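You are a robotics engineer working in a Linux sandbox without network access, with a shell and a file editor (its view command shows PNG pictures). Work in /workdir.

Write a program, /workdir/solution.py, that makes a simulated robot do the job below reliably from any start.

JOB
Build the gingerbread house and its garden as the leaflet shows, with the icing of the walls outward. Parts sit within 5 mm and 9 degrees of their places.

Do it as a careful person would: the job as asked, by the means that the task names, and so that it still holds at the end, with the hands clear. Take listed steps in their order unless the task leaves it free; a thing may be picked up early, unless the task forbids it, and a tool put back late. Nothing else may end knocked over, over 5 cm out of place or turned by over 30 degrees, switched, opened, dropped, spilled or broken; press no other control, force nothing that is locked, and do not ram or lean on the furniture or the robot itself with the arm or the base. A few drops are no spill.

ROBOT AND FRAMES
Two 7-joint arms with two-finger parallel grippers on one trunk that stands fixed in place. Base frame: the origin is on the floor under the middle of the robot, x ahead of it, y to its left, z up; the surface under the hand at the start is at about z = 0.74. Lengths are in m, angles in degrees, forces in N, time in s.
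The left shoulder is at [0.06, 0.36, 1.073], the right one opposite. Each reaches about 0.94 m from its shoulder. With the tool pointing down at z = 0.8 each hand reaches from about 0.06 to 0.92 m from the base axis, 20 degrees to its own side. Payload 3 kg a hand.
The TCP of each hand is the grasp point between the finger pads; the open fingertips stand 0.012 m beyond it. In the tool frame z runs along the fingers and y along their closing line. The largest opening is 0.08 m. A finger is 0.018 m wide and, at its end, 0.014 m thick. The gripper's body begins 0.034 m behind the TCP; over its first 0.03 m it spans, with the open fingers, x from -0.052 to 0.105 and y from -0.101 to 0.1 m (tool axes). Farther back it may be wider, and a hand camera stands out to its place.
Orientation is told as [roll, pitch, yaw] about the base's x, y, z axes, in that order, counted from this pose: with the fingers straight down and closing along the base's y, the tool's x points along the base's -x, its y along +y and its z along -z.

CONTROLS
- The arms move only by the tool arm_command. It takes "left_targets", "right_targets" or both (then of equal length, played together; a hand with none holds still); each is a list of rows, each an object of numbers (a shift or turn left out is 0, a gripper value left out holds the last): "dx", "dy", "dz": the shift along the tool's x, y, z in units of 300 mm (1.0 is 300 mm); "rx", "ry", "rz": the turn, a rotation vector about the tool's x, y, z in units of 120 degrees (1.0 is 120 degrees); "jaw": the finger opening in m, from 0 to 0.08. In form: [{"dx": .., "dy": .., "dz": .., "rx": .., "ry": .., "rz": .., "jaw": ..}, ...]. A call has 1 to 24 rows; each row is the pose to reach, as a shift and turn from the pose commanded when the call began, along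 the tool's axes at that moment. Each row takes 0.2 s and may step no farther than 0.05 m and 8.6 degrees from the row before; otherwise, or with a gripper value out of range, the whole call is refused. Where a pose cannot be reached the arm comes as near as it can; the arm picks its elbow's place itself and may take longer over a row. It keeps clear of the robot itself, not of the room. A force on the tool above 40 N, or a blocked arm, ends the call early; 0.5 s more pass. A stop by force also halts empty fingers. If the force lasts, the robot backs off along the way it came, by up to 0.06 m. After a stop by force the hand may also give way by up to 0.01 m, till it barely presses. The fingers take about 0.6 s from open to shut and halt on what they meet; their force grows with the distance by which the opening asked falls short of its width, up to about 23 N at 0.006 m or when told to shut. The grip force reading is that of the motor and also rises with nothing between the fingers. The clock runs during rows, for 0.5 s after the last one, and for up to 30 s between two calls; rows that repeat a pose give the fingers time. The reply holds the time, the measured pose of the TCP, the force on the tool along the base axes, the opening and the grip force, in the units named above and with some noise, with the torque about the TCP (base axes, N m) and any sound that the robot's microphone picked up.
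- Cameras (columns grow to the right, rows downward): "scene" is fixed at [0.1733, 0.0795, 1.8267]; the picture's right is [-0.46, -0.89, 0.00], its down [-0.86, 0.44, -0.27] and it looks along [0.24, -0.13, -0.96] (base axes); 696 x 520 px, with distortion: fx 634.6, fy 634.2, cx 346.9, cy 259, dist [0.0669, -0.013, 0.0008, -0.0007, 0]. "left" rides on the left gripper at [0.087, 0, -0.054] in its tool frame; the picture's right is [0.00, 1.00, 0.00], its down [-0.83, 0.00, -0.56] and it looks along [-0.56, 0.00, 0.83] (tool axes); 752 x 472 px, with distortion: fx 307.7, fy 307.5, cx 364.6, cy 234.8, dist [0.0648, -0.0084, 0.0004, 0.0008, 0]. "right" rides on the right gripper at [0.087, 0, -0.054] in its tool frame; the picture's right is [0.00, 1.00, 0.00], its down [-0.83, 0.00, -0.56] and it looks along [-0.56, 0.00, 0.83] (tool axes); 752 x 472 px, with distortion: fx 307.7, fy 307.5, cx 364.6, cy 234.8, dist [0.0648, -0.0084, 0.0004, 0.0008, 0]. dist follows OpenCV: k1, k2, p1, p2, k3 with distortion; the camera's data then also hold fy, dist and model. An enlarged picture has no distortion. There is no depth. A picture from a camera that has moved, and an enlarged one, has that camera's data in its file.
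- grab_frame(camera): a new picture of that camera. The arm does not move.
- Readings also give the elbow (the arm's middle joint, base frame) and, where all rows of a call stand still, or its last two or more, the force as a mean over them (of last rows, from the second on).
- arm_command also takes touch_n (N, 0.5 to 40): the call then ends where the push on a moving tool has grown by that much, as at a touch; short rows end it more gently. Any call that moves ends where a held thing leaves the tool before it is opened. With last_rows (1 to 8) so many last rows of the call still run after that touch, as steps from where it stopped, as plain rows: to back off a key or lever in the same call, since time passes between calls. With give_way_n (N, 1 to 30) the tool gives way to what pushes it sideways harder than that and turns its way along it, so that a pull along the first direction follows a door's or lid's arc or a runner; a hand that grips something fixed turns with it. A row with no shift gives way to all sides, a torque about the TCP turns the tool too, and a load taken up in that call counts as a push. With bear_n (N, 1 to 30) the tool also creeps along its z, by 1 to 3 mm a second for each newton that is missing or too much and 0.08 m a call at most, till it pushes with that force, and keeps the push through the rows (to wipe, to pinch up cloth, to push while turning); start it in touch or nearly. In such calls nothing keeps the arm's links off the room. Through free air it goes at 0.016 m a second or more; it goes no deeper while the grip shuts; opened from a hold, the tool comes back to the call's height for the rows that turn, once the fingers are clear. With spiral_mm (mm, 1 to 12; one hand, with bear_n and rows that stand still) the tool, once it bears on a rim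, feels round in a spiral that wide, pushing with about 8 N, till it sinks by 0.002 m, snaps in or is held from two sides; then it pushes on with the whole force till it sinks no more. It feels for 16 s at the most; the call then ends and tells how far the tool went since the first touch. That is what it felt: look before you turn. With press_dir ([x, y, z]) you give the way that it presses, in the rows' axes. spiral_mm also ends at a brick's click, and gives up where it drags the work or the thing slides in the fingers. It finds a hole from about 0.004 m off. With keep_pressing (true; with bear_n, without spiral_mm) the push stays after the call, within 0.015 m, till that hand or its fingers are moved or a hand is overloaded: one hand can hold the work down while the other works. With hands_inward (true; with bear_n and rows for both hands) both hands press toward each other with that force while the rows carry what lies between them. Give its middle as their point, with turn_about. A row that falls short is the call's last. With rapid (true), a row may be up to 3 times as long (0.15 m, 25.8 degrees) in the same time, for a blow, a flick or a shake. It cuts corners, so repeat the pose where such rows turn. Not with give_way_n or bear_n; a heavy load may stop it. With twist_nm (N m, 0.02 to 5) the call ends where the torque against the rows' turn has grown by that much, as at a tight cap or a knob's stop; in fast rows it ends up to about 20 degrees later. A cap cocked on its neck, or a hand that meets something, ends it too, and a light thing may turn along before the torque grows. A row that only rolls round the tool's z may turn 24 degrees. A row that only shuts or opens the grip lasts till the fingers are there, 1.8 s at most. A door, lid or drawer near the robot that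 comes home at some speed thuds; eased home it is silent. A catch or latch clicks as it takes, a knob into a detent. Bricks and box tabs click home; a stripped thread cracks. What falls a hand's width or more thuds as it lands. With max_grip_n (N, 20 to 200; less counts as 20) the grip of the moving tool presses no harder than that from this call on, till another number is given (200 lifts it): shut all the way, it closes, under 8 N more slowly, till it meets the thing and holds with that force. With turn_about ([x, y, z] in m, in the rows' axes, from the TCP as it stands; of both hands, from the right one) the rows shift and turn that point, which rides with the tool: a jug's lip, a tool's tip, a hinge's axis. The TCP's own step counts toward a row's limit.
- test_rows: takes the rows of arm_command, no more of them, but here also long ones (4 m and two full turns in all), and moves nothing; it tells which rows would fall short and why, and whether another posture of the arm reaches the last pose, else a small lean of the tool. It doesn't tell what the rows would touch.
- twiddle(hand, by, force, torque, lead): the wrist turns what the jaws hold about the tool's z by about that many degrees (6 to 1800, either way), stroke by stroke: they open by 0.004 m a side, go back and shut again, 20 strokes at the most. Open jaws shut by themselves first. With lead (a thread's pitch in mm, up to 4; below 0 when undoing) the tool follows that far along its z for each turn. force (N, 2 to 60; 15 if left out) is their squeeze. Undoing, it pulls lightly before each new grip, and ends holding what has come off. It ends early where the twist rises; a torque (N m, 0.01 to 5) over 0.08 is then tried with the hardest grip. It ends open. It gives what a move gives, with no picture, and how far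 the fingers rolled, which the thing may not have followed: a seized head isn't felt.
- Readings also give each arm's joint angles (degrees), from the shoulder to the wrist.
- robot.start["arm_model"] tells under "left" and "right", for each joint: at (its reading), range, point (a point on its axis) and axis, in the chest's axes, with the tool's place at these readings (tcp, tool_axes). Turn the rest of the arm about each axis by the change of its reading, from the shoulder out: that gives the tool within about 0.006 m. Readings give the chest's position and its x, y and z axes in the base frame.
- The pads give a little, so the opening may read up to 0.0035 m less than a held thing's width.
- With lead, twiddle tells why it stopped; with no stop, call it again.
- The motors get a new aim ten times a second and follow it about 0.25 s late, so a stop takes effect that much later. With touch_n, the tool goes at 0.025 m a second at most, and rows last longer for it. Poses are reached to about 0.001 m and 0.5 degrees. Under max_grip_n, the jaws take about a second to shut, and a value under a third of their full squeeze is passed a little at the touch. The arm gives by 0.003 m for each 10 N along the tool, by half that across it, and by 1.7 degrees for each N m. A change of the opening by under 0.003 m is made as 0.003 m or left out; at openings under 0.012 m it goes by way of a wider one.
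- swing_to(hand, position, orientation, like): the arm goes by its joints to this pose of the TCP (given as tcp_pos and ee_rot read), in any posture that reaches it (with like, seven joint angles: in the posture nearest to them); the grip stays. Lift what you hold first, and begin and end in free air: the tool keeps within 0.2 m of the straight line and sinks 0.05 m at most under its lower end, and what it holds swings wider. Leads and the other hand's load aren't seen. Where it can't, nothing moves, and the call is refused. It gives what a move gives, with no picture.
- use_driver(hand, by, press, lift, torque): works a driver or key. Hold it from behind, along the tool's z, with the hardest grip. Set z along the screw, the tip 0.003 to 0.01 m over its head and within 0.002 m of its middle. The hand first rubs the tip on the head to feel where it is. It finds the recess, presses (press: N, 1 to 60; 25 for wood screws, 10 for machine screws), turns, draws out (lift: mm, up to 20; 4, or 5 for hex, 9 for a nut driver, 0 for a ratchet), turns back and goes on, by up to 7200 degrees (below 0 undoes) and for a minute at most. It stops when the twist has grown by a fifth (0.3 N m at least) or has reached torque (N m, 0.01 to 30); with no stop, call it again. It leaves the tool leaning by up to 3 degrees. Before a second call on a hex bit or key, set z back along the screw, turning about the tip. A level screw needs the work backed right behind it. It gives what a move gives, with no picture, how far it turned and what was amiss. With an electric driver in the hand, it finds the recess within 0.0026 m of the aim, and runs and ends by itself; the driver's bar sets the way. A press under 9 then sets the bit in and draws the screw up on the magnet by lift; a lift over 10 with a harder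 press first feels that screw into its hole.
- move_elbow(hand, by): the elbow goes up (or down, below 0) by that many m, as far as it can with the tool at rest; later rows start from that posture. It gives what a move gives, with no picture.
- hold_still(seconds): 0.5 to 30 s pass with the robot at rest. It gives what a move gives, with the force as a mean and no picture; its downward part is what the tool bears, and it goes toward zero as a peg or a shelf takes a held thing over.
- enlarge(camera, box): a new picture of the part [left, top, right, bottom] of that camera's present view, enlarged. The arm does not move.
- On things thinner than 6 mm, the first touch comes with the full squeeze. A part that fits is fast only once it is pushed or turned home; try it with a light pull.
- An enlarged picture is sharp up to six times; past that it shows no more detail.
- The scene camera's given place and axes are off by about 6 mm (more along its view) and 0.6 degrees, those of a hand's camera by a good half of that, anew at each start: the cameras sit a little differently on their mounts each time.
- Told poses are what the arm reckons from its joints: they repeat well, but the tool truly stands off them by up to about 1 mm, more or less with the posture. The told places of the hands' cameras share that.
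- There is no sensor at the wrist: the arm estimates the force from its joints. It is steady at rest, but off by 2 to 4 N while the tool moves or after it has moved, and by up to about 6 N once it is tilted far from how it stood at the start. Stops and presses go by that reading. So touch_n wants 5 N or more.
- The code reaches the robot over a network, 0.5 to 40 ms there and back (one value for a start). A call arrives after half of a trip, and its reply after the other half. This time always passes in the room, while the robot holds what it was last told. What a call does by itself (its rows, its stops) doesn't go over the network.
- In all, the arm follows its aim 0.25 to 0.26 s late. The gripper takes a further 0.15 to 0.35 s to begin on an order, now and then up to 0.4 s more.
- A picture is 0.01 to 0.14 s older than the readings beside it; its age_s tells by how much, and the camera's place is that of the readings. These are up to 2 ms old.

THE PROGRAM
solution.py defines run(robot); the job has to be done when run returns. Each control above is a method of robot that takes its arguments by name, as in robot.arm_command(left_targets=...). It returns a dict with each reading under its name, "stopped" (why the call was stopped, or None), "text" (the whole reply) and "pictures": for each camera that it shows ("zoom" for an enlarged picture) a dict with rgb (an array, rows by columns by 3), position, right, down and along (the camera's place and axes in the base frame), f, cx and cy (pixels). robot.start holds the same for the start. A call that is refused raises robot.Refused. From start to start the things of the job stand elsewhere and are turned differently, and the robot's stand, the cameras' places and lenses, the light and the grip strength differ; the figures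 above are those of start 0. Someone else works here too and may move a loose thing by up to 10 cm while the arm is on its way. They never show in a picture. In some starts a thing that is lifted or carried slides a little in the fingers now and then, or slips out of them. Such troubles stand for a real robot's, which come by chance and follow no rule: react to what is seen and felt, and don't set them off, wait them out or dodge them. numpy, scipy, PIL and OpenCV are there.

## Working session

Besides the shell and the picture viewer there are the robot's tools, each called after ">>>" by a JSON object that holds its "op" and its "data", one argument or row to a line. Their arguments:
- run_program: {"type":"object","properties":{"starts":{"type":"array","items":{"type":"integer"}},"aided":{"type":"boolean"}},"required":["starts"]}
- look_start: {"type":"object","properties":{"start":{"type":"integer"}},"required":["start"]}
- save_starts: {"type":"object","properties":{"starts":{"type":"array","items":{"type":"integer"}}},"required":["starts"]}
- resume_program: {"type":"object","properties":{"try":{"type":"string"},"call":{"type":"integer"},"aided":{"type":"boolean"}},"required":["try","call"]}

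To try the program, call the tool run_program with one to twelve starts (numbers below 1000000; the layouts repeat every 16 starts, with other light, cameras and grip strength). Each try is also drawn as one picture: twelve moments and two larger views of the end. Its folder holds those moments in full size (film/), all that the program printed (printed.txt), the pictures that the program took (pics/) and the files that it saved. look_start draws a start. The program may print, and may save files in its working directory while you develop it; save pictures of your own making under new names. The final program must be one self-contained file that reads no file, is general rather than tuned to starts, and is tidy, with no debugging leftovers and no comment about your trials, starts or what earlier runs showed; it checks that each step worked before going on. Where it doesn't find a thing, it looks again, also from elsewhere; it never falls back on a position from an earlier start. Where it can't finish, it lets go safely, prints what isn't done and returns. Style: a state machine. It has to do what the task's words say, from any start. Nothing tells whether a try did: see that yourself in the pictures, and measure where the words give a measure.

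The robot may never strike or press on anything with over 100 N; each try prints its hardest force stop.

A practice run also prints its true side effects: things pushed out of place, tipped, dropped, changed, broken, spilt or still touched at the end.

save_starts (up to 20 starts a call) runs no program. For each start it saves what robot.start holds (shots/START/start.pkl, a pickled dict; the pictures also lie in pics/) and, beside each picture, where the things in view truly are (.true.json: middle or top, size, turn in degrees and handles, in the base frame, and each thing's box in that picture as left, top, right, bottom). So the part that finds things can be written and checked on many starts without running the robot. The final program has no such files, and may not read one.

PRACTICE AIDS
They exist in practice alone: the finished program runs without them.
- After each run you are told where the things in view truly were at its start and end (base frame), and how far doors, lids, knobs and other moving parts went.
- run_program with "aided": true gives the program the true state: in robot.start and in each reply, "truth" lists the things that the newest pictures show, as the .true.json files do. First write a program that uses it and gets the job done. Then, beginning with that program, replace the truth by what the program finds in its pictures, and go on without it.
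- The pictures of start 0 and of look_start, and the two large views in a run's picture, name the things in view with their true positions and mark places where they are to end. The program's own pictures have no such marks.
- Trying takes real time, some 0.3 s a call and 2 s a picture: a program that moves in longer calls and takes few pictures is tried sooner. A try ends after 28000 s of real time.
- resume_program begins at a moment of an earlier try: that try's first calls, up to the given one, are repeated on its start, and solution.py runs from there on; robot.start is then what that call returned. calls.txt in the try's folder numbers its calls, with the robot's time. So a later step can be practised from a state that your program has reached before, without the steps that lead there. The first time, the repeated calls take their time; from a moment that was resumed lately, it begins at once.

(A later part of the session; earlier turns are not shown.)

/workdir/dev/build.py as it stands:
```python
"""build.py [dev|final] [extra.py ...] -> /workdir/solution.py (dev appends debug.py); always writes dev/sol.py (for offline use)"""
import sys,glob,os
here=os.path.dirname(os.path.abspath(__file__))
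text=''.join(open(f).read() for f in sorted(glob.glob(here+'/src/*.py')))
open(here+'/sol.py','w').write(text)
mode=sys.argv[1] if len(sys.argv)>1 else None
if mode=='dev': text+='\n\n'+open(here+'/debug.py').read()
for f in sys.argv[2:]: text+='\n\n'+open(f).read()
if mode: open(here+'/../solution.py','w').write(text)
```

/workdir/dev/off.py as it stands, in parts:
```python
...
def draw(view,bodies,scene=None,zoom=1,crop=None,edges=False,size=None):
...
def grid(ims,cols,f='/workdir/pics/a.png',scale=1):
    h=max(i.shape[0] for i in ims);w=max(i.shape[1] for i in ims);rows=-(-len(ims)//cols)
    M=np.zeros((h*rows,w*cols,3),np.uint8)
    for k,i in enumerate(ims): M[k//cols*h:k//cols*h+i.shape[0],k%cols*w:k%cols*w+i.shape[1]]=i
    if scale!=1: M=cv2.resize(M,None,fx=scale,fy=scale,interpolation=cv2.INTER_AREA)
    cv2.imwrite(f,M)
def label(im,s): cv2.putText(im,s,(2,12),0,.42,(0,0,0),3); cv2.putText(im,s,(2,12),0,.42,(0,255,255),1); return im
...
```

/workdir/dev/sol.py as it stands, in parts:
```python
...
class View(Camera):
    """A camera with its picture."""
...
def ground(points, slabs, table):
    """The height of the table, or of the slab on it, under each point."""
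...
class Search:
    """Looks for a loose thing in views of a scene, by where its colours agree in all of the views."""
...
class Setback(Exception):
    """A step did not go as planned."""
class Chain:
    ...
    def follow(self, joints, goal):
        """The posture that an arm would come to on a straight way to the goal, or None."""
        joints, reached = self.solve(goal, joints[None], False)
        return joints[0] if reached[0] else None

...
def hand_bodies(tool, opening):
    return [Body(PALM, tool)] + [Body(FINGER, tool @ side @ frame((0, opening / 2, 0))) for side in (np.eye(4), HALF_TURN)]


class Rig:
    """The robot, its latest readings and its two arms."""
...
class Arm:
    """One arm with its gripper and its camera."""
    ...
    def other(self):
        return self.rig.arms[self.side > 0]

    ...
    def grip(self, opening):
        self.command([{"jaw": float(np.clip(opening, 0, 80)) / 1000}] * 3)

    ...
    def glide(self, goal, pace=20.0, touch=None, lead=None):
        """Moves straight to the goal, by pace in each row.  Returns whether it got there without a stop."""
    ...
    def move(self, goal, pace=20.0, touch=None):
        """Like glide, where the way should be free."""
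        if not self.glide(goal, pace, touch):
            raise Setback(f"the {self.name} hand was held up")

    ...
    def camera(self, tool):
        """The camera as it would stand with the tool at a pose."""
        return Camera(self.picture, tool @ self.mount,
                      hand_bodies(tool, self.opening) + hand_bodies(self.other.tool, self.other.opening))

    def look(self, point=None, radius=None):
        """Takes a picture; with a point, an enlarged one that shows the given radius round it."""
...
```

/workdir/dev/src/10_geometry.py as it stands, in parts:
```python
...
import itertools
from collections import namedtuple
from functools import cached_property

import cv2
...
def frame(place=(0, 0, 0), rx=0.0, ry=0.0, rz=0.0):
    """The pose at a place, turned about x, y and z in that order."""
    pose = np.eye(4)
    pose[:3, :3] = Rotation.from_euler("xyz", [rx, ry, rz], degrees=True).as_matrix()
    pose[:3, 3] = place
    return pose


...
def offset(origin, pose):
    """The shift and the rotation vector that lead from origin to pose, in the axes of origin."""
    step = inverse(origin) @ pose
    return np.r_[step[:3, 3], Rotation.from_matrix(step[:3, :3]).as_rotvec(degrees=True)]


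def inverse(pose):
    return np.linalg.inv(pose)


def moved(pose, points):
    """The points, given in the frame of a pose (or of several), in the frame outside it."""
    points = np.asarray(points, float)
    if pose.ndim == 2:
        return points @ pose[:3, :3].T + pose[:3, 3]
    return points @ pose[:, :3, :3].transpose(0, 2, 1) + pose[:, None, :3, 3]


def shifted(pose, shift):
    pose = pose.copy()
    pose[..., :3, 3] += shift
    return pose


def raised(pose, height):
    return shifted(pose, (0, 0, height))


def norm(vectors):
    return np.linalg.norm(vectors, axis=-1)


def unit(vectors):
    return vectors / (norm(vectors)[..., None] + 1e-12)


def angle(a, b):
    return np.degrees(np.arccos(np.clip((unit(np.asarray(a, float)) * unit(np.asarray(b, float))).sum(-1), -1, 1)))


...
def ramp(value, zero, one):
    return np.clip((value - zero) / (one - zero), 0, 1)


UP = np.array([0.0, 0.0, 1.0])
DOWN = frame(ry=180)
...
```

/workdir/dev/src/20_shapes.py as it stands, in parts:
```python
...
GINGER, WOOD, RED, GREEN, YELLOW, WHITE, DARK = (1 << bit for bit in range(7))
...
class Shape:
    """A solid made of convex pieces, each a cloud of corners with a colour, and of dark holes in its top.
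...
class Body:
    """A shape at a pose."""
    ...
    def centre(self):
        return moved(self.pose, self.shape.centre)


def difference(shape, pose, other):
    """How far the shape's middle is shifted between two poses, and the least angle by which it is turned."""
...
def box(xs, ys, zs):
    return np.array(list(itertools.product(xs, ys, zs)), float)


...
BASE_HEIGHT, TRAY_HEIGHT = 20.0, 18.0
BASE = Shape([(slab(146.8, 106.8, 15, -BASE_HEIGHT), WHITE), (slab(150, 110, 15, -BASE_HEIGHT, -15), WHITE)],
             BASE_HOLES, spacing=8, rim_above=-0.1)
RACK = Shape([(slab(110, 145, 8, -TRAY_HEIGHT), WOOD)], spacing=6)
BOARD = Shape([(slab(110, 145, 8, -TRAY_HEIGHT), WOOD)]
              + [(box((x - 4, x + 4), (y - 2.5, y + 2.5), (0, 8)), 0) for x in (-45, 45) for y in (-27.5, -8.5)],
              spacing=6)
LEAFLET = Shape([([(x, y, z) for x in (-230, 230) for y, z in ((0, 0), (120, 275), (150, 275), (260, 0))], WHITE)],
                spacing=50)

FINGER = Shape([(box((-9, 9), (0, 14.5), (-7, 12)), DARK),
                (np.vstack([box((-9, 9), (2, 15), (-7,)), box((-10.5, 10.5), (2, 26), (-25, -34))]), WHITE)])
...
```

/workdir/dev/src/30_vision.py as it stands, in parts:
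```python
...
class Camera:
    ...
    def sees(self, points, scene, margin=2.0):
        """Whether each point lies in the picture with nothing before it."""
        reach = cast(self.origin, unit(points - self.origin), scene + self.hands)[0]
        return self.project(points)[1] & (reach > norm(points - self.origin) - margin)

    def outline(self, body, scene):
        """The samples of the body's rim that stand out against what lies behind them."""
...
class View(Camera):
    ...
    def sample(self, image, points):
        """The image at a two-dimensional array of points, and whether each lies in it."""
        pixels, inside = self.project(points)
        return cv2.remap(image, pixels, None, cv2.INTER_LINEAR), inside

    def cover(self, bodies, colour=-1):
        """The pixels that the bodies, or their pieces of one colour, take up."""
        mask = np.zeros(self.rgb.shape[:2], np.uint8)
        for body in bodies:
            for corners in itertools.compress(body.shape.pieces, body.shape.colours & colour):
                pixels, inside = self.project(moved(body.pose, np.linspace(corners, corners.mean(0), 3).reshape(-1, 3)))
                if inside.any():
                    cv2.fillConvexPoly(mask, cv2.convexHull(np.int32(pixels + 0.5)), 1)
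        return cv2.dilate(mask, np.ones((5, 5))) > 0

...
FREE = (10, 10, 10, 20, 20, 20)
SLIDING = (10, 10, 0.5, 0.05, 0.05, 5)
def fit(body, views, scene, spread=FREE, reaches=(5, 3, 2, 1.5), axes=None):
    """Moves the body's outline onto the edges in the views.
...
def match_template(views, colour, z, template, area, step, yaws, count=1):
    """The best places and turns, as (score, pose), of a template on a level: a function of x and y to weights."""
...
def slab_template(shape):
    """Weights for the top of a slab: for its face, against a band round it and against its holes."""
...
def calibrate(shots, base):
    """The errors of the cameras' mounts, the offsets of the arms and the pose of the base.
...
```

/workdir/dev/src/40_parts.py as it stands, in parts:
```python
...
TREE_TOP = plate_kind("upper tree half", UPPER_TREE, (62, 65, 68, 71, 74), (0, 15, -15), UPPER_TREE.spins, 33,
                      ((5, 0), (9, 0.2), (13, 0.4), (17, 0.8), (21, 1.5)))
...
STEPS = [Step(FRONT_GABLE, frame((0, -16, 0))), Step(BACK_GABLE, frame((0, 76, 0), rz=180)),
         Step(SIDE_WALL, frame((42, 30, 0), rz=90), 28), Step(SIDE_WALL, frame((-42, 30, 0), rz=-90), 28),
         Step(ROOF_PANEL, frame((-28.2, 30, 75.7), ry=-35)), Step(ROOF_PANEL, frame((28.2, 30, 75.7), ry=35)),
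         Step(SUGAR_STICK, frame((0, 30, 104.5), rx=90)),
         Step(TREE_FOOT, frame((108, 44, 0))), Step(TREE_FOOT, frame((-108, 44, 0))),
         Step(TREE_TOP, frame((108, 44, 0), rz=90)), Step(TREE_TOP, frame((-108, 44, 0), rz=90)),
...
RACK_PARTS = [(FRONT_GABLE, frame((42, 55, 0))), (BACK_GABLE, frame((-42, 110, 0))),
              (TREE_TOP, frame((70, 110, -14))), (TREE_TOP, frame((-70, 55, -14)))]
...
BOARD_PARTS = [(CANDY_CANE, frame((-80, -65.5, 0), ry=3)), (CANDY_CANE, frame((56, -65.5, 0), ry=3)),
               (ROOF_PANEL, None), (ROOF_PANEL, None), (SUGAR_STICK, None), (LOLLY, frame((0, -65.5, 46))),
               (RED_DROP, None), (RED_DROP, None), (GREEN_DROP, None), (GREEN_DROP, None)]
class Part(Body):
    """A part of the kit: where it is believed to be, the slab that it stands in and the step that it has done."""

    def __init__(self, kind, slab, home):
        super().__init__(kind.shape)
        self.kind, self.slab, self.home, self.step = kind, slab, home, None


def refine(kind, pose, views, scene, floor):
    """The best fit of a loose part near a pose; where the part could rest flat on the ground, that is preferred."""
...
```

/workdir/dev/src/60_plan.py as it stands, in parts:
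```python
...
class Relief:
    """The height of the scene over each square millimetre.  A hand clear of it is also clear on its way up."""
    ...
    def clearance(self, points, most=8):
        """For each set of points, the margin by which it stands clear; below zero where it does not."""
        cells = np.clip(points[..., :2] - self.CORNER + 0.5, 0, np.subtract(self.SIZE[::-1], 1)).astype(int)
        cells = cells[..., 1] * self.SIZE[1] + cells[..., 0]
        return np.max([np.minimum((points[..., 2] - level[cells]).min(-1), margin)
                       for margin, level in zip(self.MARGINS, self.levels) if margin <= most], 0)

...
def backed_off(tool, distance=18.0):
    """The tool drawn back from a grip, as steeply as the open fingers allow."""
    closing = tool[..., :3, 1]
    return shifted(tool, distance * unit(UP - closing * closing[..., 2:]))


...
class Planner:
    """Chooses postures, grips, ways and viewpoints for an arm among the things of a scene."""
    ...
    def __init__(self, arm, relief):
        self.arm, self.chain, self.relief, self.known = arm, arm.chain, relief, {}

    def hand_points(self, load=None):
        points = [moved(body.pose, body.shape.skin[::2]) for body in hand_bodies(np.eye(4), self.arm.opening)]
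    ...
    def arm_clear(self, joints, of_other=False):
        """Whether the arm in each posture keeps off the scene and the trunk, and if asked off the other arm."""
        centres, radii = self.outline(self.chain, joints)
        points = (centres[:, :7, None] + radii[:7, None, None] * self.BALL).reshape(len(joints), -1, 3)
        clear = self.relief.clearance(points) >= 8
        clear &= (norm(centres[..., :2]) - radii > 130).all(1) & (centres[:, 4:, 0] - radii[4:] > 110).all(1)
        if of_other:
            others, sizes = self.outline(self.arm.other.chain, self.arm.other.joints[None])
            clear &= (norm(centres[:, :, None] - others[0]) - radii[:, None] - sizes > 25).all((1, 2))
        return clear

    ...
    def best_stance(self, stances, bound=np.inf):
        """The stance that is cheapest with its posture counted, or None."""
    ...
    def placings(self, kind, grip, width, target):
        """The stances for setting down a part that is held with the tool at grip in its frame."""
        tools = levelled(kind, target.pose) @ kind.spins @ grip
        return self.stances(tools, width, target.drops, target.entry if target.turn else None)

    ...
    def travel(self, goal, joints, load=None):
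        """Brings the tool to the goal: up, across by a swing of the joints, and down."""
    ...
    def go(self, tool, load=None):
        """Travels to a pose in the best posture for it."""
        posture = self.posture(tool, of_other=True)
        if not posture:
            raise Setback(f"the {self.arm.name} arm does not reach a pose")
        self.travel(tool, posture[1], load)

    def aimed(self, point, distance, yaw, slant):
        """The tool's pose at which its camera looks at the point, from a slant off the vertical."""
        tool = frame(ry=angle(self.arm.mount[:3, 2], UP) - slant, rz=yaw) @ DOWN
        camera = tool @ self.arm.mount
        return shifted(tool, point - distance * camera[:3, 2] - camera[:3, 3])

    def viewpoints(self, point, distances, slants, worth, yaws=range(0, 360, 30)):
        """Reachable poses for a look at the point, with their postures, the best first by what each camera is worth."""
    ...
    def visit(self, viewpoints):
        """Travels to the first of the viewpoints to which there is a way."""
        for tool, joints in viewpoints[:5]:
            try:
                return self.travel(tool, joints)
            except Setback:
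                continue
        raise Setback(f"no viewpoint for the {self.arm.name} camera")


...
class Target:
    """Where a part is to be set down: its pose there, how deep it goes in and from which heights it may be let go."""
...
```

View /workdir/pics/a.png

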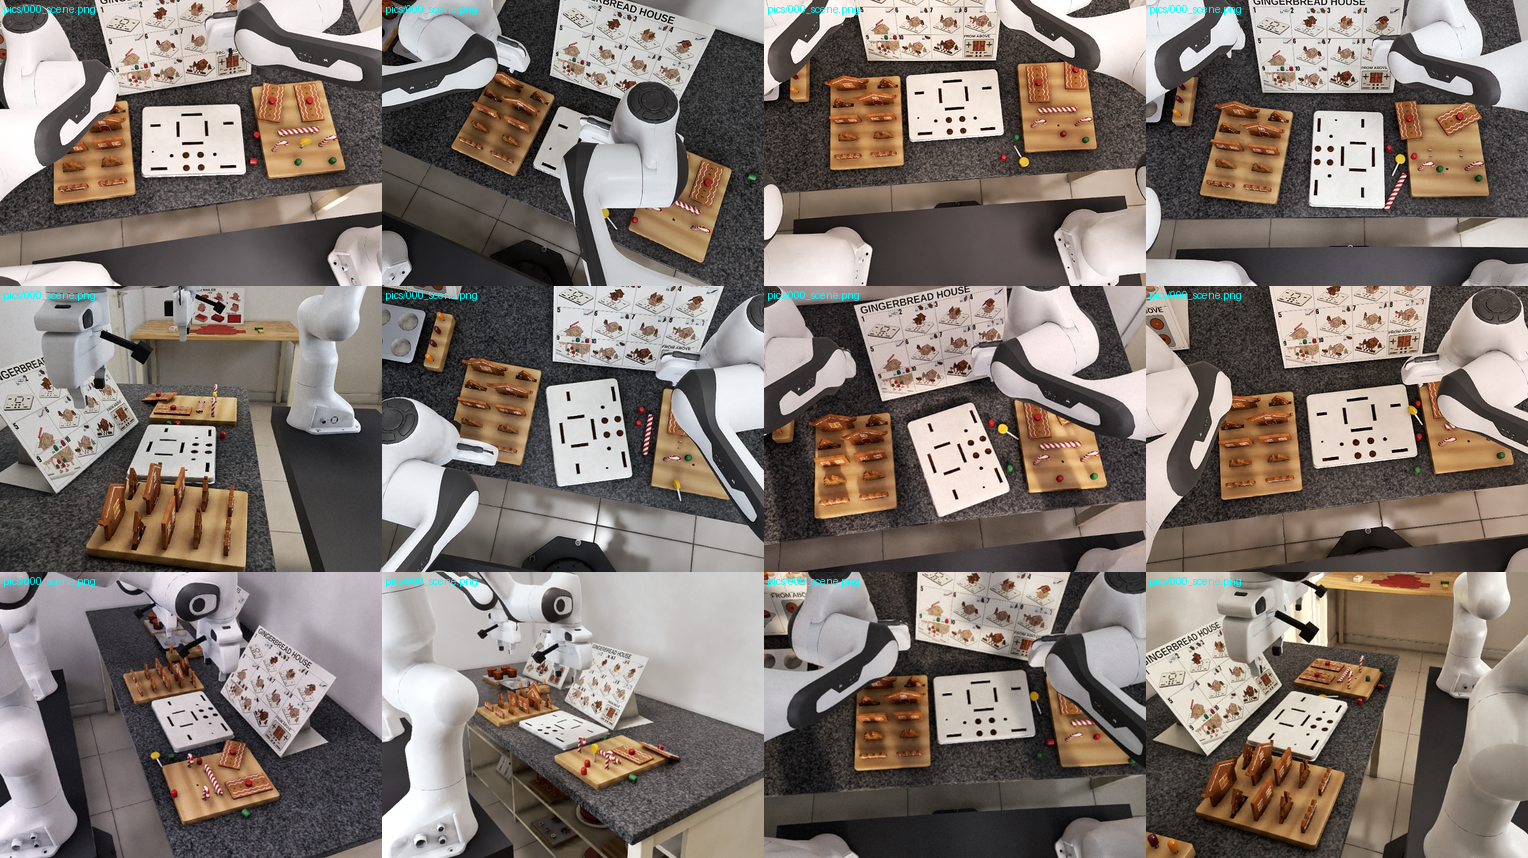

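```bash
cd /workdir; cat > dev/src/65_world.py <<'E'


# ---------------------------------------------------------------------------------------- world

class World:
    """What is believed about the things on the table, and the looks that keep the belief true."""

    TABLE = ((150, 950), (-750, 750))
    OVERLOOKS = ((480, 240, 1120), (400, 300, 1200), (560, 200, 1180))
    GAUGE_VIEWS = ((0, 0), (45, 39), (-45, 44), (-135, 34), (-90, 4), (-90, 35), (90, 30))
    STANDING = (1.5, 1.5, 0.5, 1.5, 1.0, 1.5)

    def __init__(self, rig):
        self.rig, self.arms = rig, rig.arms
        self.base, self.rack, self.board = self.slabs = [Body(BASE), Body(RACK), Body(BOARD)]
        self.parts, self.leaflets, self.table = [], [], 740.0

    def scene(self, *without):
        return [body for body in self.slabs + self.parts if body.pose is not None and body not in without]

    def floor(self, points):
        return ground(points, self.slabs, self.table)

    def relief(self, *without):
        beside = [] if self.rack.pose is None else [Body(NEIGHBOURS, self.rack.pose)]
        return Relief(self.scene(*without) + self.leaflets + beside, self.table)

    def planner(self, arm, *without):
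        return Planner(arm, self.relief(*without))

    def nearest_arms(self, point):
        return self.arms if point[1] > self.base.centre[1] else self.arms[::-1]

    def shift(self, slab, pose):
        """Believes the slab to be at the pose, with all that stands in it."""
        for part in self.scene(*self.slabs):
            if part.slab is slab:
                part.pose = pose @ inverse(slab.pose) @ part.pose
        slab.pose = pose

    def park(self, arm):
        """Takes the arm out of the way, up and to its own side."""
        rest = frame((350, 540 * arm.side, 1120), rz=20 * arm.side) @ DOWN
        if norm(offset(arm.tool, rest)) > 20:
            self.planner(arm).go(rest)

    def bring(self, planner, tool, joints, load=None):
        """Travels with an arm, after taking the other one away if it stands in the way."""
        if not (planner.arm_clear(joints[None], True)[0] and planner.way(tool, joints, load)):
            self.park(planner.arm.other)
        planner.travel(tool, joints, load)

    def overlook(self):
        """Finds the base, the rack and the board from high above, and returns the views."""
        views = []
        for x, y, z in self.OVERLOOKS:
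            for arm in self.arms:
                self.planner(arm).go(frame((x, y * arm.side, z), ry=20) @ DOWN)
            views += [arm.look() for arm in self.arms]
            base = match_template(views, WHITE, self.table + BASE_HEIGHT, slab_template(BASE), self.TABLE, 4, range(0, 360, 3))
            trays = match_template(views, WOOD | GINGER, self.table + TRAY_HEIGHT, slab_template(RACK), self.TABLE, 4,
                                   range(-180, 0, 3), 2)
            found = base + sorted(trays, key=lambda peak: -peak[1][1, 3])
            if min(score for score, _ in found) > 0.3:
                for slab, (_, pose) in zip(self.slabs, found):
                    self.shift(slab, fit(Body(slab.shape, pose), views, [], SLIDING, (12, 6, 4)).pose)
                return views
        raise Setback("the base, the rack and the board were not all found")

    def gauge(self, arm):
        """Views of the empty base from several sides, each with the base's fit in it."""
        shots, planner = [], self.planner(arm)
        for yaw, slant in self.GAUGE_VIEWS:
            tool = planner.aimed(self.base.pose[:3, 3], 270, yaw * arm.side, slant)
            posture = len(shots) < 5 and planner.posture(tool, of_other=True)
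            if posture and planner.way(tool, posture[1], None):
                planner.travel(tool, posture[1])
                view = arm.look()
                found = fit(self.base, [view], [], (10, 10, 8, 0.7, 0.7, 3), (12, 6, 3))
                found = fit(Body(BASE, found.pose), [view], [], FREE, (2, 1.5))
                if found.quality > 0.4:
                    shots.append((view, found))
        if len(shots) < 3:
            raise Setback(f"the {arm.name} camera did not see the base well")
        return shots

    def survey(self):
        """Finds the slabs, calibrates the cameras on the base and then finds the leaflets and the parts."""
        self.parts = []
        views = dict(zip(self.overlook(), itertools.cycle(self.arms)))
        back = moved(self.base.pose, BASE.corners)[:, 0].max()
        self.leaflets = [Body(LEAFLET, frame((back + 20, y, self.table), rz=-90)) for y in (-460, 0, 460)]
        shots = []
        for arm in self.arms[::-1]:
            self.park(arm.other)
            shots += [(arm, view, found) for view, found in self.gauge(arm)]
        mounts, shifts, self.base.pose = calibrate([(self.arms.index(arm), view.pose, found) for arm, view, found in shots],
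                                                   self.base.pose)
        views.update({view: arm for arm, view, _ in shots})
        for arm, mount, shift in zip(self.arms, mounts, shifts):
            whites = [view.tint(moved(found.pose, BASE.core * (1, 1, 0))) for by, view, found in shots if by is arm]
            gain = 1 / np.median(whites, 0)
            arm.mount, arm.shift, arm.gain = arm.mount @ mount, arm.shift + shift, arm.gain * gain
            for view in (view for view, by in views.items() if by is arm):
                view.pose, view.rgb, view.maps = shifted(view.pose @ mount, shift), view.rgb * np.float32(gain), {}
        peaks = match_template(list(views), WHITE, self.table, leaflet_template, ((back - 40, 1000), (-700, 900)), 4,
                               range(-130, -50, 2), 2)
        self.leaflets = [Body(LEAFLET, pose) for score, pose in peaks if score > 0.55] or self.leaflets
        for slab, kit in ((self.rack, RACK_PARTS), (self.board, BOARD_PARTS)):
            self.parts += [Part(kind, None if home is None else slab, None if home is None else slab.pose @ home)
                           for kind, home in kit]
        self.sweep(self.rack)
        self.sweep(self.board)

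    def sweep(self, slab):
        """Looks over the rack or the board from three sides, and finds the parts that belong there anew."""
        kinds = [kind for kind, _ in (RACK_PARTS if slab is self.rack else BOARD_PARTS)]
        parts = [part for part in self.parts if part.step is None and any(part.kind is kind for kind in kinds)]
        middle = slab.pose[:3, 3] + (-20, 25 * (slab is self.board), 0)
        views = self.views_of(middle + box((-120, 0, 120), (-150, 0, 150), (25,)), self.scene(), 3, (320,), (5, 30), None)
        self.shift(slab, fit(slab, views, self.scene(slab), SLIDING, (10, 5, 3)).pose)
        self.locate(parts, views, middle)

    def locate(self, parts, views, middle):
        """Checks the parts against the views, and searches round the middle for those that are not where they were."""
        for part in parts:
            if part.pose is not None:
                found = self.fit_part(part, views)
                if found.quality > (0.25 if part.slab else 0.5):
                    part.pose = found.pose
                elif sum(view.sees(part.marks, self.scene(part), 8).mean() for view in views) > 1.2:
                    part.pose = part.slab = None
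        area = np.r_[middle[:2] - 260, self.table + 3], np.r_[middle[:2] + 260, self.table + 80]
        for part in parts:
            if part.pose is None:
                fits = Search(part.shape, views, self.scene(), self.floor).fits(area)
                if fits and fits[0].quality > 0.55:
                    part.pose = fits[0].pose
                    part.pose = self.fit_part(part, views).pose

    def fit_part(self, part, views):
        """The fit of a part near where it is believed to be, standing in its hole or lying loose."""
        if part.slab is None:
            return refine(part.kind, part.pose, views, self.scene(part), self.floor)
        foot = shifted(part.pose, part.pose[:3, 2] * (part.slab.pose[2, 3] - part.pose[2, 3]))
        spread = self.STANDING if part.shape.colours[0] == GINGER else (1.5, 1.5, 0.7, 2, 2, 20)
        return fit(part, views, self.scene(part), spread, axes=foot)

    def views_of(self, points, scene, count, distances, slants, radius):
        """Views of the points from different sides, by the nearer arm if it can."""
        views, middle = [], points.mean(0)

        def worth(camera):
            apart = min([angle(middle - camera.origin, middle - view.origin) for view in views], default=0)
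            return 4 * camera.sees(points, scene, 8).mean() + 2 * ramp(apart, 0, 60)

        for arm in self.nearest_arms(middle):
            self.park(arm.other)
            planner = self.planner(arm)
            while len(views) < count and planner.visit(planner.viewpoints(middle, distances, slants, worth)):
                views.append(arm.look(middle if radius else None, radius))
            if len(views) == count:
                return views
        raise Setback("a place cannot be looked at")

    def study(self, part, count=2):
        """Close views of a part from different sides."""
        return self.views_of(part.marks, self.scene(part), count, (210, 270), (15, 35, 50), part.shape.radius + 25)

    def anchor(self, view, point):
        """Corrects the view's pose by the base as it shows round a point, and returns the correction."""
        found = fit(self.base, [view], self.scene(self.base), (1, 1, 0.7, 0.03, 0.03, 0.15), (3, 2, 1.5), frame(point))
        correction = self.base.pose @ inverse(found.pose)
        view.pose = correction @ view.pose
        return correction

    def track_base(self, views):
        """Follows the base if it was pushed a little.  Returns whether the views show it at all."""
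        found = fit(self.base, views, self.scene(self.base), (5, 5, 0.7, 0.03, 0.03, 1.5), (8, 4, 2, 1.5))
        change = offset(self.base.pose, found.pose)
        if found.quality > 0.3 and (norm(change[:2]) > 2.5 or abs(change[5]) > 1):
            self.shift(self.base, self.base.pose @ frame((*change[:2], 0), rz=change[5]))
        return found.quality > 0.3
E
cat > dev/src/70_job.py <<'E'


# ------------------------------------------------------------------------------------------ job

State = Enum("State", "SURVEY NEXT CHOOSE SEARCH STUDY PLAN PICK CARRY ALIGN SEAT RELEASE VERIFY RECOVER "
                      "INSPECT GIVE_UP PARK DONE")


class Job:
    """The state machine.  Each state is a method that returns the next state or raises a Setback."""

    PATIENCE = 8

    def __init__(self, robot):
        self.world = World(Rig(robot))
        self.step = self.part = self.plan = self.arm = self.held = self.seat_pose = self.stance = None
        self.setbacks, self.searches, self.inspections, self.failed_grips = 0, 0, 0, []
        self.surveyed, self.drift, self.witness = False, np.eye(4), False

    def run(self):
        state = State.SURVEY
        while state is not State.DONE:
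            try:
                state = getattr(self, state.name.lower())()
            except Setback as setback:
                print(f"{self.step.kind.name if self.step else 'table'}, {state.name.lower()}: {setback}")
                self.setbacks += 1
                if state in (State.GIVE_UP, State.PARK):
                    state = State.PARK if state is State.GIVE_UP else State.DONE
                else:
                    state = State.RECOVER if self.setbacks < self.PATIENCE else State.GIVE_UP
        for step in self.steps_left():
            print(f"Not done: {step.kind.name}")

    def steps_left(self):
        return [step for step in STEPS if not any(part.step is step for part in self.world.parts)]

    def candidates(self):
        return [part for part in self.world.parts if part.kind is self.step.kind and part.step is None]

    def target(self):
        """Where the present step's part is to end."""
        step, base = self.step, self.world.base
        return Target(base.pose @ step.goal, step.kind.depth, step.kind.drops, step.entry_turn, step)

    def best_plan(self, part, target):
        relief, plan = self.world.relief(part), None
        for arm, penalty in zip(self.world.nearest_arms(part.centre), (0, 1.5)):
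            bound = plan.cost - penalty if plan else np.inf
            plan = Planner(arm, relief).plan(part.kind, part.pose, target, bound, self.failed_grips) or plan
            if plan and plan.cost < 5:
                break
        return plan

    # The states.

    def survey(self):
        self.world.survey()
        self.surveyed = True
        return State.NEXT

    def next(self):
        left = self.steps_left()
        if not left:
            self.step = None
            return State.INSPECT
        self.step, self.part, self.setbacks, self.searches, self.failed_grips = left[0], None, 0, 0, []
        return State.CHOOSE

    def choose(self):
        """Of the parts that would do for the step, takes the one that is easiest to bring."""
        parts = [part for part in self.candidates() if part.pose is not None]
        if not parts:
            return State.SEARCH
        plans = [len(parts) > 1 and self.best_plan(part, self.target()) for part in parts]
        self.part = parts[np.argmin([plan.cost if plan else 99 for plan in plans])]
        return State.PLAN if self.part.slab and self.part.shape.colours[0] == GINGER else State.STUDY

    def search(self):
        """Looks for the step's part: over the rack or the board at first, then all over the table."""
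        world, self.searches = self.world, self.searches + 1
        if self.searches > 1:
            world.overlook()
        world.sweep(world.rack if any(self.step.kind is kind for kind, _ in RACK_PARTS) else world.board)
        if all(part.pose is None for part in self.candidates()):
            raise Setback("not found")
        return State.CHOOSE

    def study(self):
        """Looks closely at the chosen part, to know just how it lies."""
        views = self.world.study(self.part)
        found = self.world.fit_part(self.part, views)
        if found.quality < (0.35 if self.part.slab else 0.55):
            self.part.pose = self.part.slab = None
            self.setbacks += 1
            return State.SEARCH
        self.part.pose = found.pose
        return State.PLAN

    def plan(self):
        self.plan = self.best_plan(self.part, self.target())
        if not self.plan:
            raise Setback("no grip would do")
        return State.PICK

    def pick(self):
        """Looks at the part once more from just above, grips it and lifts it."""
        world, part, (_, arm, hold, stance, _) = self.world, self.part, self.route
        self.arm, planner = arm, world.planner(arm)
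        tool = stance.tool
        arm.grip(hold.width + 2 * stance.gap)
        above = raised(backed_off(tool), 35)
        joints = arm.chain.follow(stance.joints, above)
        if joints is None:
            self.failed_grips.append(tool)
            raise Setback("the part cannot be reached")
        world.bring(planner, above, joints)
        view = arm.look(part.centre, part.shape.radius + 15)
        found = fit(part, [view], world.scene(part), (1, 1, 0.3, 0.3, 0.3, 1), (4, 2.5, 1.5), frame(part.centre))
        if found.quality < 0.3:
            self.setbacks += 1
            return State.STUDY
        tool = shifted(tool, moved(found.pose, part.shape.centre) - part.centre)
        self.failed_grips.append(tool)
        arm.move(backed_off(tool), 5, touch=10)
        arm.move(tool, 2.5, touch=8)
        arm.grip(0)
        if not -5 < arm.opening - hold.width < 2.5:
            raise Setback(f"the fingers closed to {arm.opening:.0f} mm")
        self.failed_grips.pop()
        self.held = inverse(hold.tool)
        way = part.pose[:3, 2] if part.slab and part.kind.depth else UP
        part.slab = None
        arm.move(shifted(arm.tool, way * 25), 4)
        return State.CARRY

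    def check_hold(self):
        if abs(self.arm.opening - self.route.hold.width + 1.5) > 4:
            raise Setback("the part slipped in the fingers")
        self.part.pose = self.arm.tool @ self.held

    def tool_at(self, height, turn=0.0):
        """Where the tool has to be told to go for the held part to stand at a height over its place."""
        middle = frame(self.seat_pose[:3, 3])
        return inverse(self.drift) @ raised(middle @ frame(rz=turn) @ inverse(middle) @ self.seat_pose, height) @ inverse(self.held)

    def carry(self):
        """Brings the part over its place, to where it hangs clear of all round it."""
        world, arm, part = self.world, self.arm, self.part
        self.check_hold()
        planner, target = world.planner(arm, part), self.target()
        self.stance = planner.best_stance(planner.placings(part.kind, inverse(self.held), self.route.hold.width, target))
        if not self.stance:
            raise Setback("the part cannot be set down with this grip")
        self.seat_pose, self.drift = self.stance.tool @ self.held, np.eye(4)
        heights = np.arange(target.depth + 10, 150, 4)
        poses = np.array([self.tool_at(height, target.turn) @ self.held for height in heights])
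        self.height = heights[np.argmax(planner.relief.clearance(moved(poses, part.shape.skin)) >= 7)]
        above = self.tool_at(self.height, target.turn)
        joints = arm.chain.follow(self.stance.joints, above)
        if joints is None:
            raise Setback("the place cannot be reached")
        world.bring(planner, above, joints, moved(self.held, part.shape.skin))
        self.check_hold()
        self.call_witness()
        return State.ALIGN

    def call_witness(self):
        """Brings the other arm's camera to where it sees the held part from the side, and its place."""
        world, part, tool = self.world, self.part, self.stance.tool
        points = np.vstack([part.marks, moved(self.seat_pose, part.shape.core)])
        scene, middle = world.scene(part), points.mean(0)
        scene += hand_bodies(tool, self.arm.opening)

        def worth(camera):
            sideways = abs(unit(middle - camera.origin) @ tool[:3, 1])
            return 4 * camera.sees(points, scene).mean() + 2 * min(sideways, 0.65)

        planner = world.planner(self.arm.other)
        planner.others = np.array([self.arm.joints, self.stance.joints])
        self.witness = planner.visit(planner.viewpoints(middle, (340, 410, 480), (45, 55, 65), worth))

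    def look_at_place(self):
        """Views of the part and its place by the witness and by the hand's own camera, corrected by the base."""
        world, point = self.world, self.seat_pose[:3, 3]
        middle = (self.part.centre + point) / 2
        views = [self.arm.other.look(middle, self.part.shape.radius + 55)] if self.witness else []
        views.append(self.arm.look())
        before = world.base.pose
        if not world.track_base(views):
            raise Setback("the base is not where it was")
        self.seat_pose = world.base.pose @ inverse(before) @ self.seat_pose
        self.drift = [world.anchor(view, point) for view in views][-1]
        return views

    def measure_hold(self, views):
        """Fits the part in the fingers."""
        tool, part = self.drift @ self.arm.tool, self.part
        spread = np.array([3, 0.6, 3, 2, 6, 2]) * (1 if self.witness else 0.4)
        found = fit(Body(part.shape, tool @ self.held), views, self.world.scene(part), spread, (8, 5, 3, 2, 1.5), tool)
        if found.quality > 0.4:
            self.held = inverse(tool) @ found.pose
        part.pose = tool @ self.held
        return found.quality > 0.4

    def align(self):
        """Measures the part against its place, and lowers it to just over the mouth."""
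        target = self.target()
        self.check_hold()
        views = self.look_at_place()
        self.measure_hold(views)
        for support in self.world.scene(*self.world.slabs):
            if self.part.kind is TREE_TOP and support.step and norm(support.pose[:3, 3] - self.seat_pose[:3, 3]) < 10:
                support.pose = self.world.fit_part(support, views).pose
                self.seat_pose[:2, 3] = moved(support.pose, (0, 0, 40))[:2]
        if self.height < target.depth + 25:
            return State.SEAT
        self.arm.move(self.tool_at(self.height - 4, target.turn), 3, touch=8)
        self.height = target.depth + 12
        self.arm.move(self.tool_at(self.height, target.turn), 2.5, touch=7)
        return State.ALIGN

    def seat(self):
        """Lowers the part gently into its place."""
        arm, target = self.arm, self.target()
        if target.turn:
            arm.move(self.tool_at(self.height - 2), 2, touch=10)
        arm.move(self.tool_at(target.depth + 4), 2, touch=7)
        arm.glide(self.tool_at(self.stance.drop), 1.5, touch=7, lead=self.tool_at(target.depth + 2))
        self.check_hold()
        self.measure_hold(self.look_at_place())
        shift, turn = difference(self.part.shape, self.part.pose, raised(self.seat_pose, self.stance.drop))
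        if shift > 4 or turn > 7:
            raise Setback(f"the part stopped {shift:.0f} mm and {turn:.0f} degrees off its place")
        return State.RELEASE

    def let_go(self, opening):
        self.held = None
        self.arm.grip(opening)
        self.arm.move(backed_off(self.arm.tool), 5)
        self.arm.move(raised(self.arm.tool, 35), 10)

    def release(self):
        self.part.pose, self.part.slab = self.seat_pose, self.world.base
        self.let_go(self.route.hold.width + 2 * self.stance.gap)
        return State.VERIFY

    def verify(self):
        """Checks that the part sits in its place."""
        world, part = self.world, self.part
        views = self.look_at_place()
        for leeway, closer in ((0.6, True), (0.85, False)):
            found = fit(part, views, world.scene(part), (3, 3, 4, 4, 4, 4), (6, 4, 2.5, 1.5))
            shift, turn = difference(part.shape, found.pose, self.seat_pose)
            if found.quality > 0.45 and shift < 5 * leeway and turn < 9 * leeway:
                part.pose, part.step = found.pose, self.step
                return State.NEXT
            if closer:
                views = world.study(part)
                for view in views:
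                    world.anchor(view, part.centre)
        part.pose, part.slab = (found.pose, world.base) if found.quality > 0.45 else (None, None)
        raise Setback(f"the part sits {shift:.0f} mm and {turn:.0f} degrees off its place")

    def recover(self):
        """After a setback: goes on with the part if it is still held, else lets go and begins the step again."""
        if not self.surveyed:
            return State.SURVEY
        arm = self.arm
        if self.held is not None and arm.opening > 2.5:
            arm.move(raised(arm.tool, 30), 5)
            return State.CARRY
        if self.held is not None:
            self.held = self.part.pose = None
        if arm and arm.tool[2, 3] < self.world.table + 160:
            self.let_go(max(arm.opening, self.route.hold.width + 2 * self.route.pick.gap))
        return State.CHOOSE if self.step else State.INSPECT

    def inspect(self):
        return State.PARK

    def give_up(self):
        return State.PARK

    def park(self):
        for arm in self.world.arms:
            self.world.park(arm)
        return State.DONE


def run(robot):
    Job(robot).run()
E
python - <<'E'
import re
def sub(f,a,b,n=1):
    p='/workdir/dev/src/'+f; s=open(p).read(); assert a in s,(f,a); open(p,'w').write(s.replace(a,b) if n==0 else s.replace(a,b,n))
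sub('10_geometry.py','from collections import namedtuple\n','from collections import namedtuple\nfrom enum import Enum\n')
sub('20_shapes.py','''                spacing=50)
''','''                spacing=50)
NEIGHBOURS = Shape([(box((-700, -160), (-250, 400), (-TRAY_HEIGHT, 60)), 0)], spacing=200)
''')
sub('30_vision.py','''    def cover(self, bodies''','''    def tint(self, points):
        """The colour cast at points that should be white."""
        rgb, inside = self.sample(self.rgb, points[None])
        white = np.median(rgb[inside], 0)
        return white / white.mean()

    def cover(self, bodies''')
sub('40_parts.py','''    def __init__(self, kind, slab, home):
        super().__init__(kind.shape)
        self.kind, self.slab, self.home, self.step = kind, slab, home, None
''','''    def __init__(self, kind, slab, pose):
        super().__init__(kind.shape, pose)
        self.kind, self.slab, self.step = kind, slab, None

    @property
    def marks(self):
        return moved(self.pose, self.shape.core)
''')
sub('60_plan.py','''        self.arm, self.chain, self.relief, self.known = arm, arm.chain, relief, {}
''','''        self.arm, self.chain, self.relief, self.known = arm, arm.chain, relief, {}
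        self.others = None
''')
sub('60_plan.py','''            others, sizes = self.outline(self.arm.other.chain, self.arm.other.joints[None])
            clear &= (norm(centres[:, :, None] - others[0]) - radii[:, None] - sizes > 25).all((1, 2))
''','''            other = self.arm.other
            others, sizes = self.outline(other.chain, other.joints[None] if self.others is None else self.others)
            clear &= (norm(centres[:, None, :, None] - others[:, None]) - radii[:, None] - sizes > 25).all((1, 2, 3))
''')
sub('60_plan.py','''        """Travels to the first of the viewpoints to which there is a way."""
        for tool, joints in viewpoints[:5]:
            try:
                return self.travel(tool, joints)
            except Setback:
                continue
        raise Setback(f"no viewpoint for the {self.arm.name} camera")
''','''        """Travels to the first of the viewpoints to which there is a way.  Returns whether there was one."""
        for tool, joints in viewpoints[:5]:
            try:
                self.travel(tool, joints)
                return True
            except Setback:
                continue
        return False
''')
sub('70_job.py','self.step = self.part = self.plan = self.arm','self.step = self.part = self.route = self.arm')
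sub('70_job.py','''        self.plan = self.best_plan(self.part, self.target())
        if not self.plan:''','''        self.route = self.best_plan(self.part, self.target())
        if not self.route:''')
E
python dev/build.py; cd dev; time python -c "import sol"; grep -n "like" ../runs/009_start21/calls.txt | head -2; head -12 ../runs/009_start21/calls.txt | cut -c1-220
```

```text
1 1.5 s swing_to
2 2.8 s swing_to
3 2.9 s grab_frame
4 2.9 s grab_frame
5 4.7 s swing_to
6 6.3 s swing_to
7 6.3 s grab_frame
8 9.6 s swing_to
9 9.6 s grab_frame
10 11.8 s swing_to
11 11.8 s grab_frame
12 15.5 s swing_to
real	0m1.214s
user	0m1.252s
sys	0m0.069s
```

```bash
cd /workdir; df -h . | tail -1; cat > dev/debug.py <<'E'
# ---- development only
import pickle, time, traceback, sys
_LOG=open('log.txt','w',buffering=1); _REC=[]; _VIEWS={}; _N=[0]; _JOB=[None]; _TRUTH=[[]]; _STATE=['']
_NAMES={id(v):k for k,v in list(globals().items()) if isinstance(v,Shape)}
np.set_printoptions(precision=1,suppress=True,linewidth=200)
def _py(T): return np.r_[T[:3,3],Rotation.from_matrix(T[:3,:3]).as_euler('xyz',degrees=True)]
def _log(*a): print(*a,file=_LOG)
def _idx(j): return -1 if j is None or j.step is None else [s is j.step for s in STEPS].index(True)
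def _pack(bs): return [(_NAMES[id(b.shape)],b.pose.copy()) for b in bs]
_call=Rig.call
def _rcall(self,control,**kw):
    _N[0]+=1
    try: r=_call(self,control,**kw)
    except Setback as e:
        _log('   REFUSED',_N[0],str(e)[:300]); raise
    if r.get('truth'): _TRUTH[0]=r['truth']
    if r.get('stopped'): _log('   STOP',_N[0],control,r['stopped'][:90],[np.round(r[h+'_wrist_force'],1) for h in('left','right')])
    snd=[l for l in r.get('text','').split('\n') if 'sound' in l.lower() or 'heard' in l.lower()]
    if snd: _log('   SOUND',_N[0],snd)
    return r
Rig.call=_rcall
_look=Arm.look
def _alook(self,*a,**k):
    v=_look(self,*a,**k); v.n=_N[0]; v.arm=self; v.truth=_TRUTH[0]; return v
Arm.look=_alook
_fit=fit
def fit(body,views,scene,*a,**k):
    f=_fit(body,views,scene,*a,**k); who=sys._getframe(1).f_code.co_name
    if who=='refine': return f
    if who not in('fits','<listcomp>'): _note(who,body,views,scene,f)
    return f
def _note(who,body,views,scene,f):
    nm=_NAMES[id(body.shape)]; c=moved(f.pose,body.shape.centre)
    _REC.append(dict(who=who,step=_idx(_JOB[0]),state=_STATE[0],name=nm,start=body.pose.copy(),pose=f.pose,q=f.quality,scene=_pack(scene),
        views=[dict(n=v.n,pose=v.pose.copy(),focus=v.focus,middle=v.middle,lens=v.lens,hands=_pack(v.hands),gain=v.arm.gain) for v in views]))
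    P=moved(f.pose,body.shape.corners); mid=(P.min(0)+P.max(0))/2
    tr=[(np.array(t['centre'])*1000-mid,t.get('tilt')) for t in views[-1].truth if 'centre' in t and norm(np.array(t['centre'])*1000-mid)<9 and who!='anchor'][:1]
    _log(f'   #{len(_REC)-1} {who} {nm} v{[v.n for v in views]} q={f.quality:.2f}/{f.last:.2f} d={offset(body.pose,f.pose)}',*(['T',*tr[0]] if tr else []))
_refine=refine
def refine(kind,pose,views,scene,floor):
    f=_refine(kind,pose,views,scene,floor); _note('refine',Body(kind.shape,pose),views,scene,f); _log('      at',_py(f.pose)); return f
def _wrap(name):
    m=getattr(Job,name)
    def w(self):
        _JOB[0]=self; _STATE[0]=name; t=time.process_time(); n=_N[0]
        if name!='next': _log(f'{_idx(self)} {name.upper()} call {n} clock {self.world.rig.readings["clock"]:.0f}')
        try: r=m(self)
        except Setback as e:
            _log('   SETBACK',e); raise
        finally:
            if time.process_time()-t>3: _log(f'   cpu {time.process_time()-t:.1f}')
        if name=='plan':
            p=self.route; _log(f'   {self.step.kind.name} {p.arm.name} cost {p.cost:.1f} w {p.hold.width} hold {_py(p.hold.tool@DOWN)} gap {p.pick.gap} tool {_py(p.pick.tool@DOWN)}')
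        if name=='pick': _log(f'   opening {self.arm.opening:.1f}')
        if name=='carry': _log(f'   cost {self.stance.cost:.1f} gap {self.stance.gap} drop {self.stance.drop} height {self.height} witness {self.witness} tool {_py(self.stance.tool@DOWN)}')
        if name=='verify': _log('   placed',offset(self.seat_pose,self.part.pose))
        if name=='next' and _idx(self)>=_STOP: return State.PARK
        if name=='give_up' and self.step is not None and _SKIP and self.held is None:
            _log('   SKIPPED'); self.world.parts.append(Part(self.step.kind,None,None)); self.world.parts[-1].step=self.step; return State.NEXT
        return r
    setattr(Job,name,w)
_STOP=99; _SKIP=True
for _s in State:
    if _s is not State.DONE: _wrap(_s.name.lower())
def run(robot):
    try: Job(robot).run()
    except Exception:
        _log(traceback.format_exc()); print(traceback.format_exc()[-600:])
    finally:
        j=_JOB[0]; _log('END calls',_N[0],'cpu',round(time.process_time()))
        pickle.dump(dict(rec=_REC,parts=[(p.kind.name,p.pose,p.step is not None) for p in j.world.parts],slabs=_pack([s for s in j.world.slabs if s.pose is not None]),leaflets=_pack(j.world.leaflets),
            arms=[(a.mount,a.shift,a.gain) for a in j.world.arms]),open('rec.pkl','wb'))
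E
cat > dev/show.py <<'E'
"""show.py RUN idx idx ... : overlays of recorded fits -> pics/a.png ; 'f' prefix = full picture"""
from off import *
import glob,sol
def load(run):
    d=glob.glob(f'/workdir/runs/*{run}')[-1]; return d,pickle.load(open(d+'/rec.pkl','rb'))
def unpack(L): return [Body(getattr(sol,n),p) for n,p in L]
def views(d,r):
    out=[]
    for v in r['views']:
        f=[g for g in glob.glob(f"{d}/pics/*{v['n']:03d}_*.png") if int(os.path.basename(g).split('_')[0])==v['n'] and 'scene' not in g][0]
        p=dict(rgb=cv2.imread(f)[...,::-1],f=v['focus'][0],fy=v['focus'][1],cx=v['middle'][0]+.5,cy=v['middle'][1]+.5,dist=v['lens'])
        out.append(View(p,v['pose'],unpack(v['hands']),v['gain'])); out[-1].n=v['n']
    return out
if __name__=='__main__':
    ims=[];full=False
    for a in sys.argv[1:]:
        if 'start' in a: d,R=load(a); continue
        full=a[0]=='f'; k=int(a.lstrip('f')); r=R['rec'][k]; b=Body(getattr(sol,r['name']),r['pose']); sc=unpack(r['scene'])
        for v in views(d,r):
            im=draw(v,[b]+sc,[b]+sc) if full else draw(v,[b],sc,crop=b,size=380)
            ims.append(label(im,f"#{k} {r['who']} {r['name']} v{v.n} q{r['q']:.2f}"))
    grid(ims,2 if full else min(4,len(ims)))
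E
echo "_STOP=2" > dev/x.py; python dev/build.py dev dev/x.py; python -c "import ast;ast.parse(open('solution.py').read())"
```

```text
/dev/vda        252G  2.3G   79G   3% /
```

>>> {"op": "run_program", "data": {
  "starts": [17],
  "aided": true
}}

```text
start 17: the program ran to its end; ended at 200 s after 141 calls; force stops 0; side effects: none; picture: runs/010_start17/film.png
truly, at the start (base frame, m): iced house base middle [0.439, 0.036, 0.75], turned -96.0 degrees; back gable middle [0.555, 0.367, 0.798], turned -90.0 degrees; front gable middle [0.5, 0.283, 0.798], turned -90.0 degrees; side wall middle [0.445, 0.378, 0.781], turned -90.0 degrees; side wall middle [0.445, 0.272, 0.781], turned -90.0 degrees; lower tree half middle [0.39, 0.378, 0.783], turned -90.0 degrees; gingerbread fence middle [0.335, 0.378, 0.767], turned -90.0 degrees; lower tree half middle [0.39, 0.272, 0.783], turned -90.0 degrees; gingerbread fence middle [0.335, 0.272, 0.767], turned -90.0 degrees; upper tree half middle [0.555, 0.255, 0.782], turned -90.0 degrees; roof panel middle [0.52, -0.216, 0.769], turned -110.0 degrees; candy cane middle [0.371, -0.204, 0.782], turned -92.0 degrees; upper tree half middle [0.5, 0.395, 0.782], turned -90.0 degrees; roof panel middle [0.505, -0.326, 0.769], turned -92.0 degrees; candy cane middle [0.367, -0.34, 0.782], turned -91.0 degrees; sugar stick middle [0.417, -0.272, 0.765], turned -92.0 degrees
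truly, at the end (base frame, m): iced house base middle [0.439, 0.036, 0.75], turned -96.0 degrees; back gable middle [0.515, 0.028, 0.8], turned 84.0 degrees; front gable middle [0.423, 0.038, 0.8], turned -97.0 degrees; side wall middle [0.445, 0.378, 0.781], turned -90.0 degrees; side wall middle [0.445, 0.272, 0.781], turned -90.0 degrees; lower tree half middle [0.39, 0.378, 0.783], turned -90.0 degrees; gingerbread fence middle [0.335, 0.378, 0.767], turned -90.0 degrees; lower tree half middle [0.39, 0.272, 0.783], turned -90.0 degrees; gingerbread fence middle [0.335, 0.272, 0.767], turned -90.0 degrees; upper tree half middle [0.555, 0.255, 0.782], turned -90.0 degrees; roof panel middle [0.52, -0.216, 0.769], turned -110.0 degrees; candy cane middle [0.371, -0.204, 0.782], turned -92.0 degrees; upper tree half middle [0.5, 0.395, 0.782], turned -90.0 degrees; roof panel middle [0.505, -0.326, 0.769], turned -92.0 degrees; candy cane middle [0.367, -0.34, 0.782], turned -91.0 degrees; sugar stick middle [0.417, -0.272, 0.765], turned -92.0 degrees
front gable, seat: the part stopped 8 mm and 1 degrees off its place
Not done: side wall
Not done: side wall
Not done: roof panel
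Not done: roof panel
Not done: sugar stick
Not done: lower tree half
Not done: lower tree half
Not done: upper tree half
Not done: upper tree half
Not done: lollipop
Not done: candy cane
Not done: candy cane
Not done: red gumdrop
Not done: green gumdrop
Not done: green gumdrop
Not done: red gumdrop
Not done: fence
Not done: fence
```

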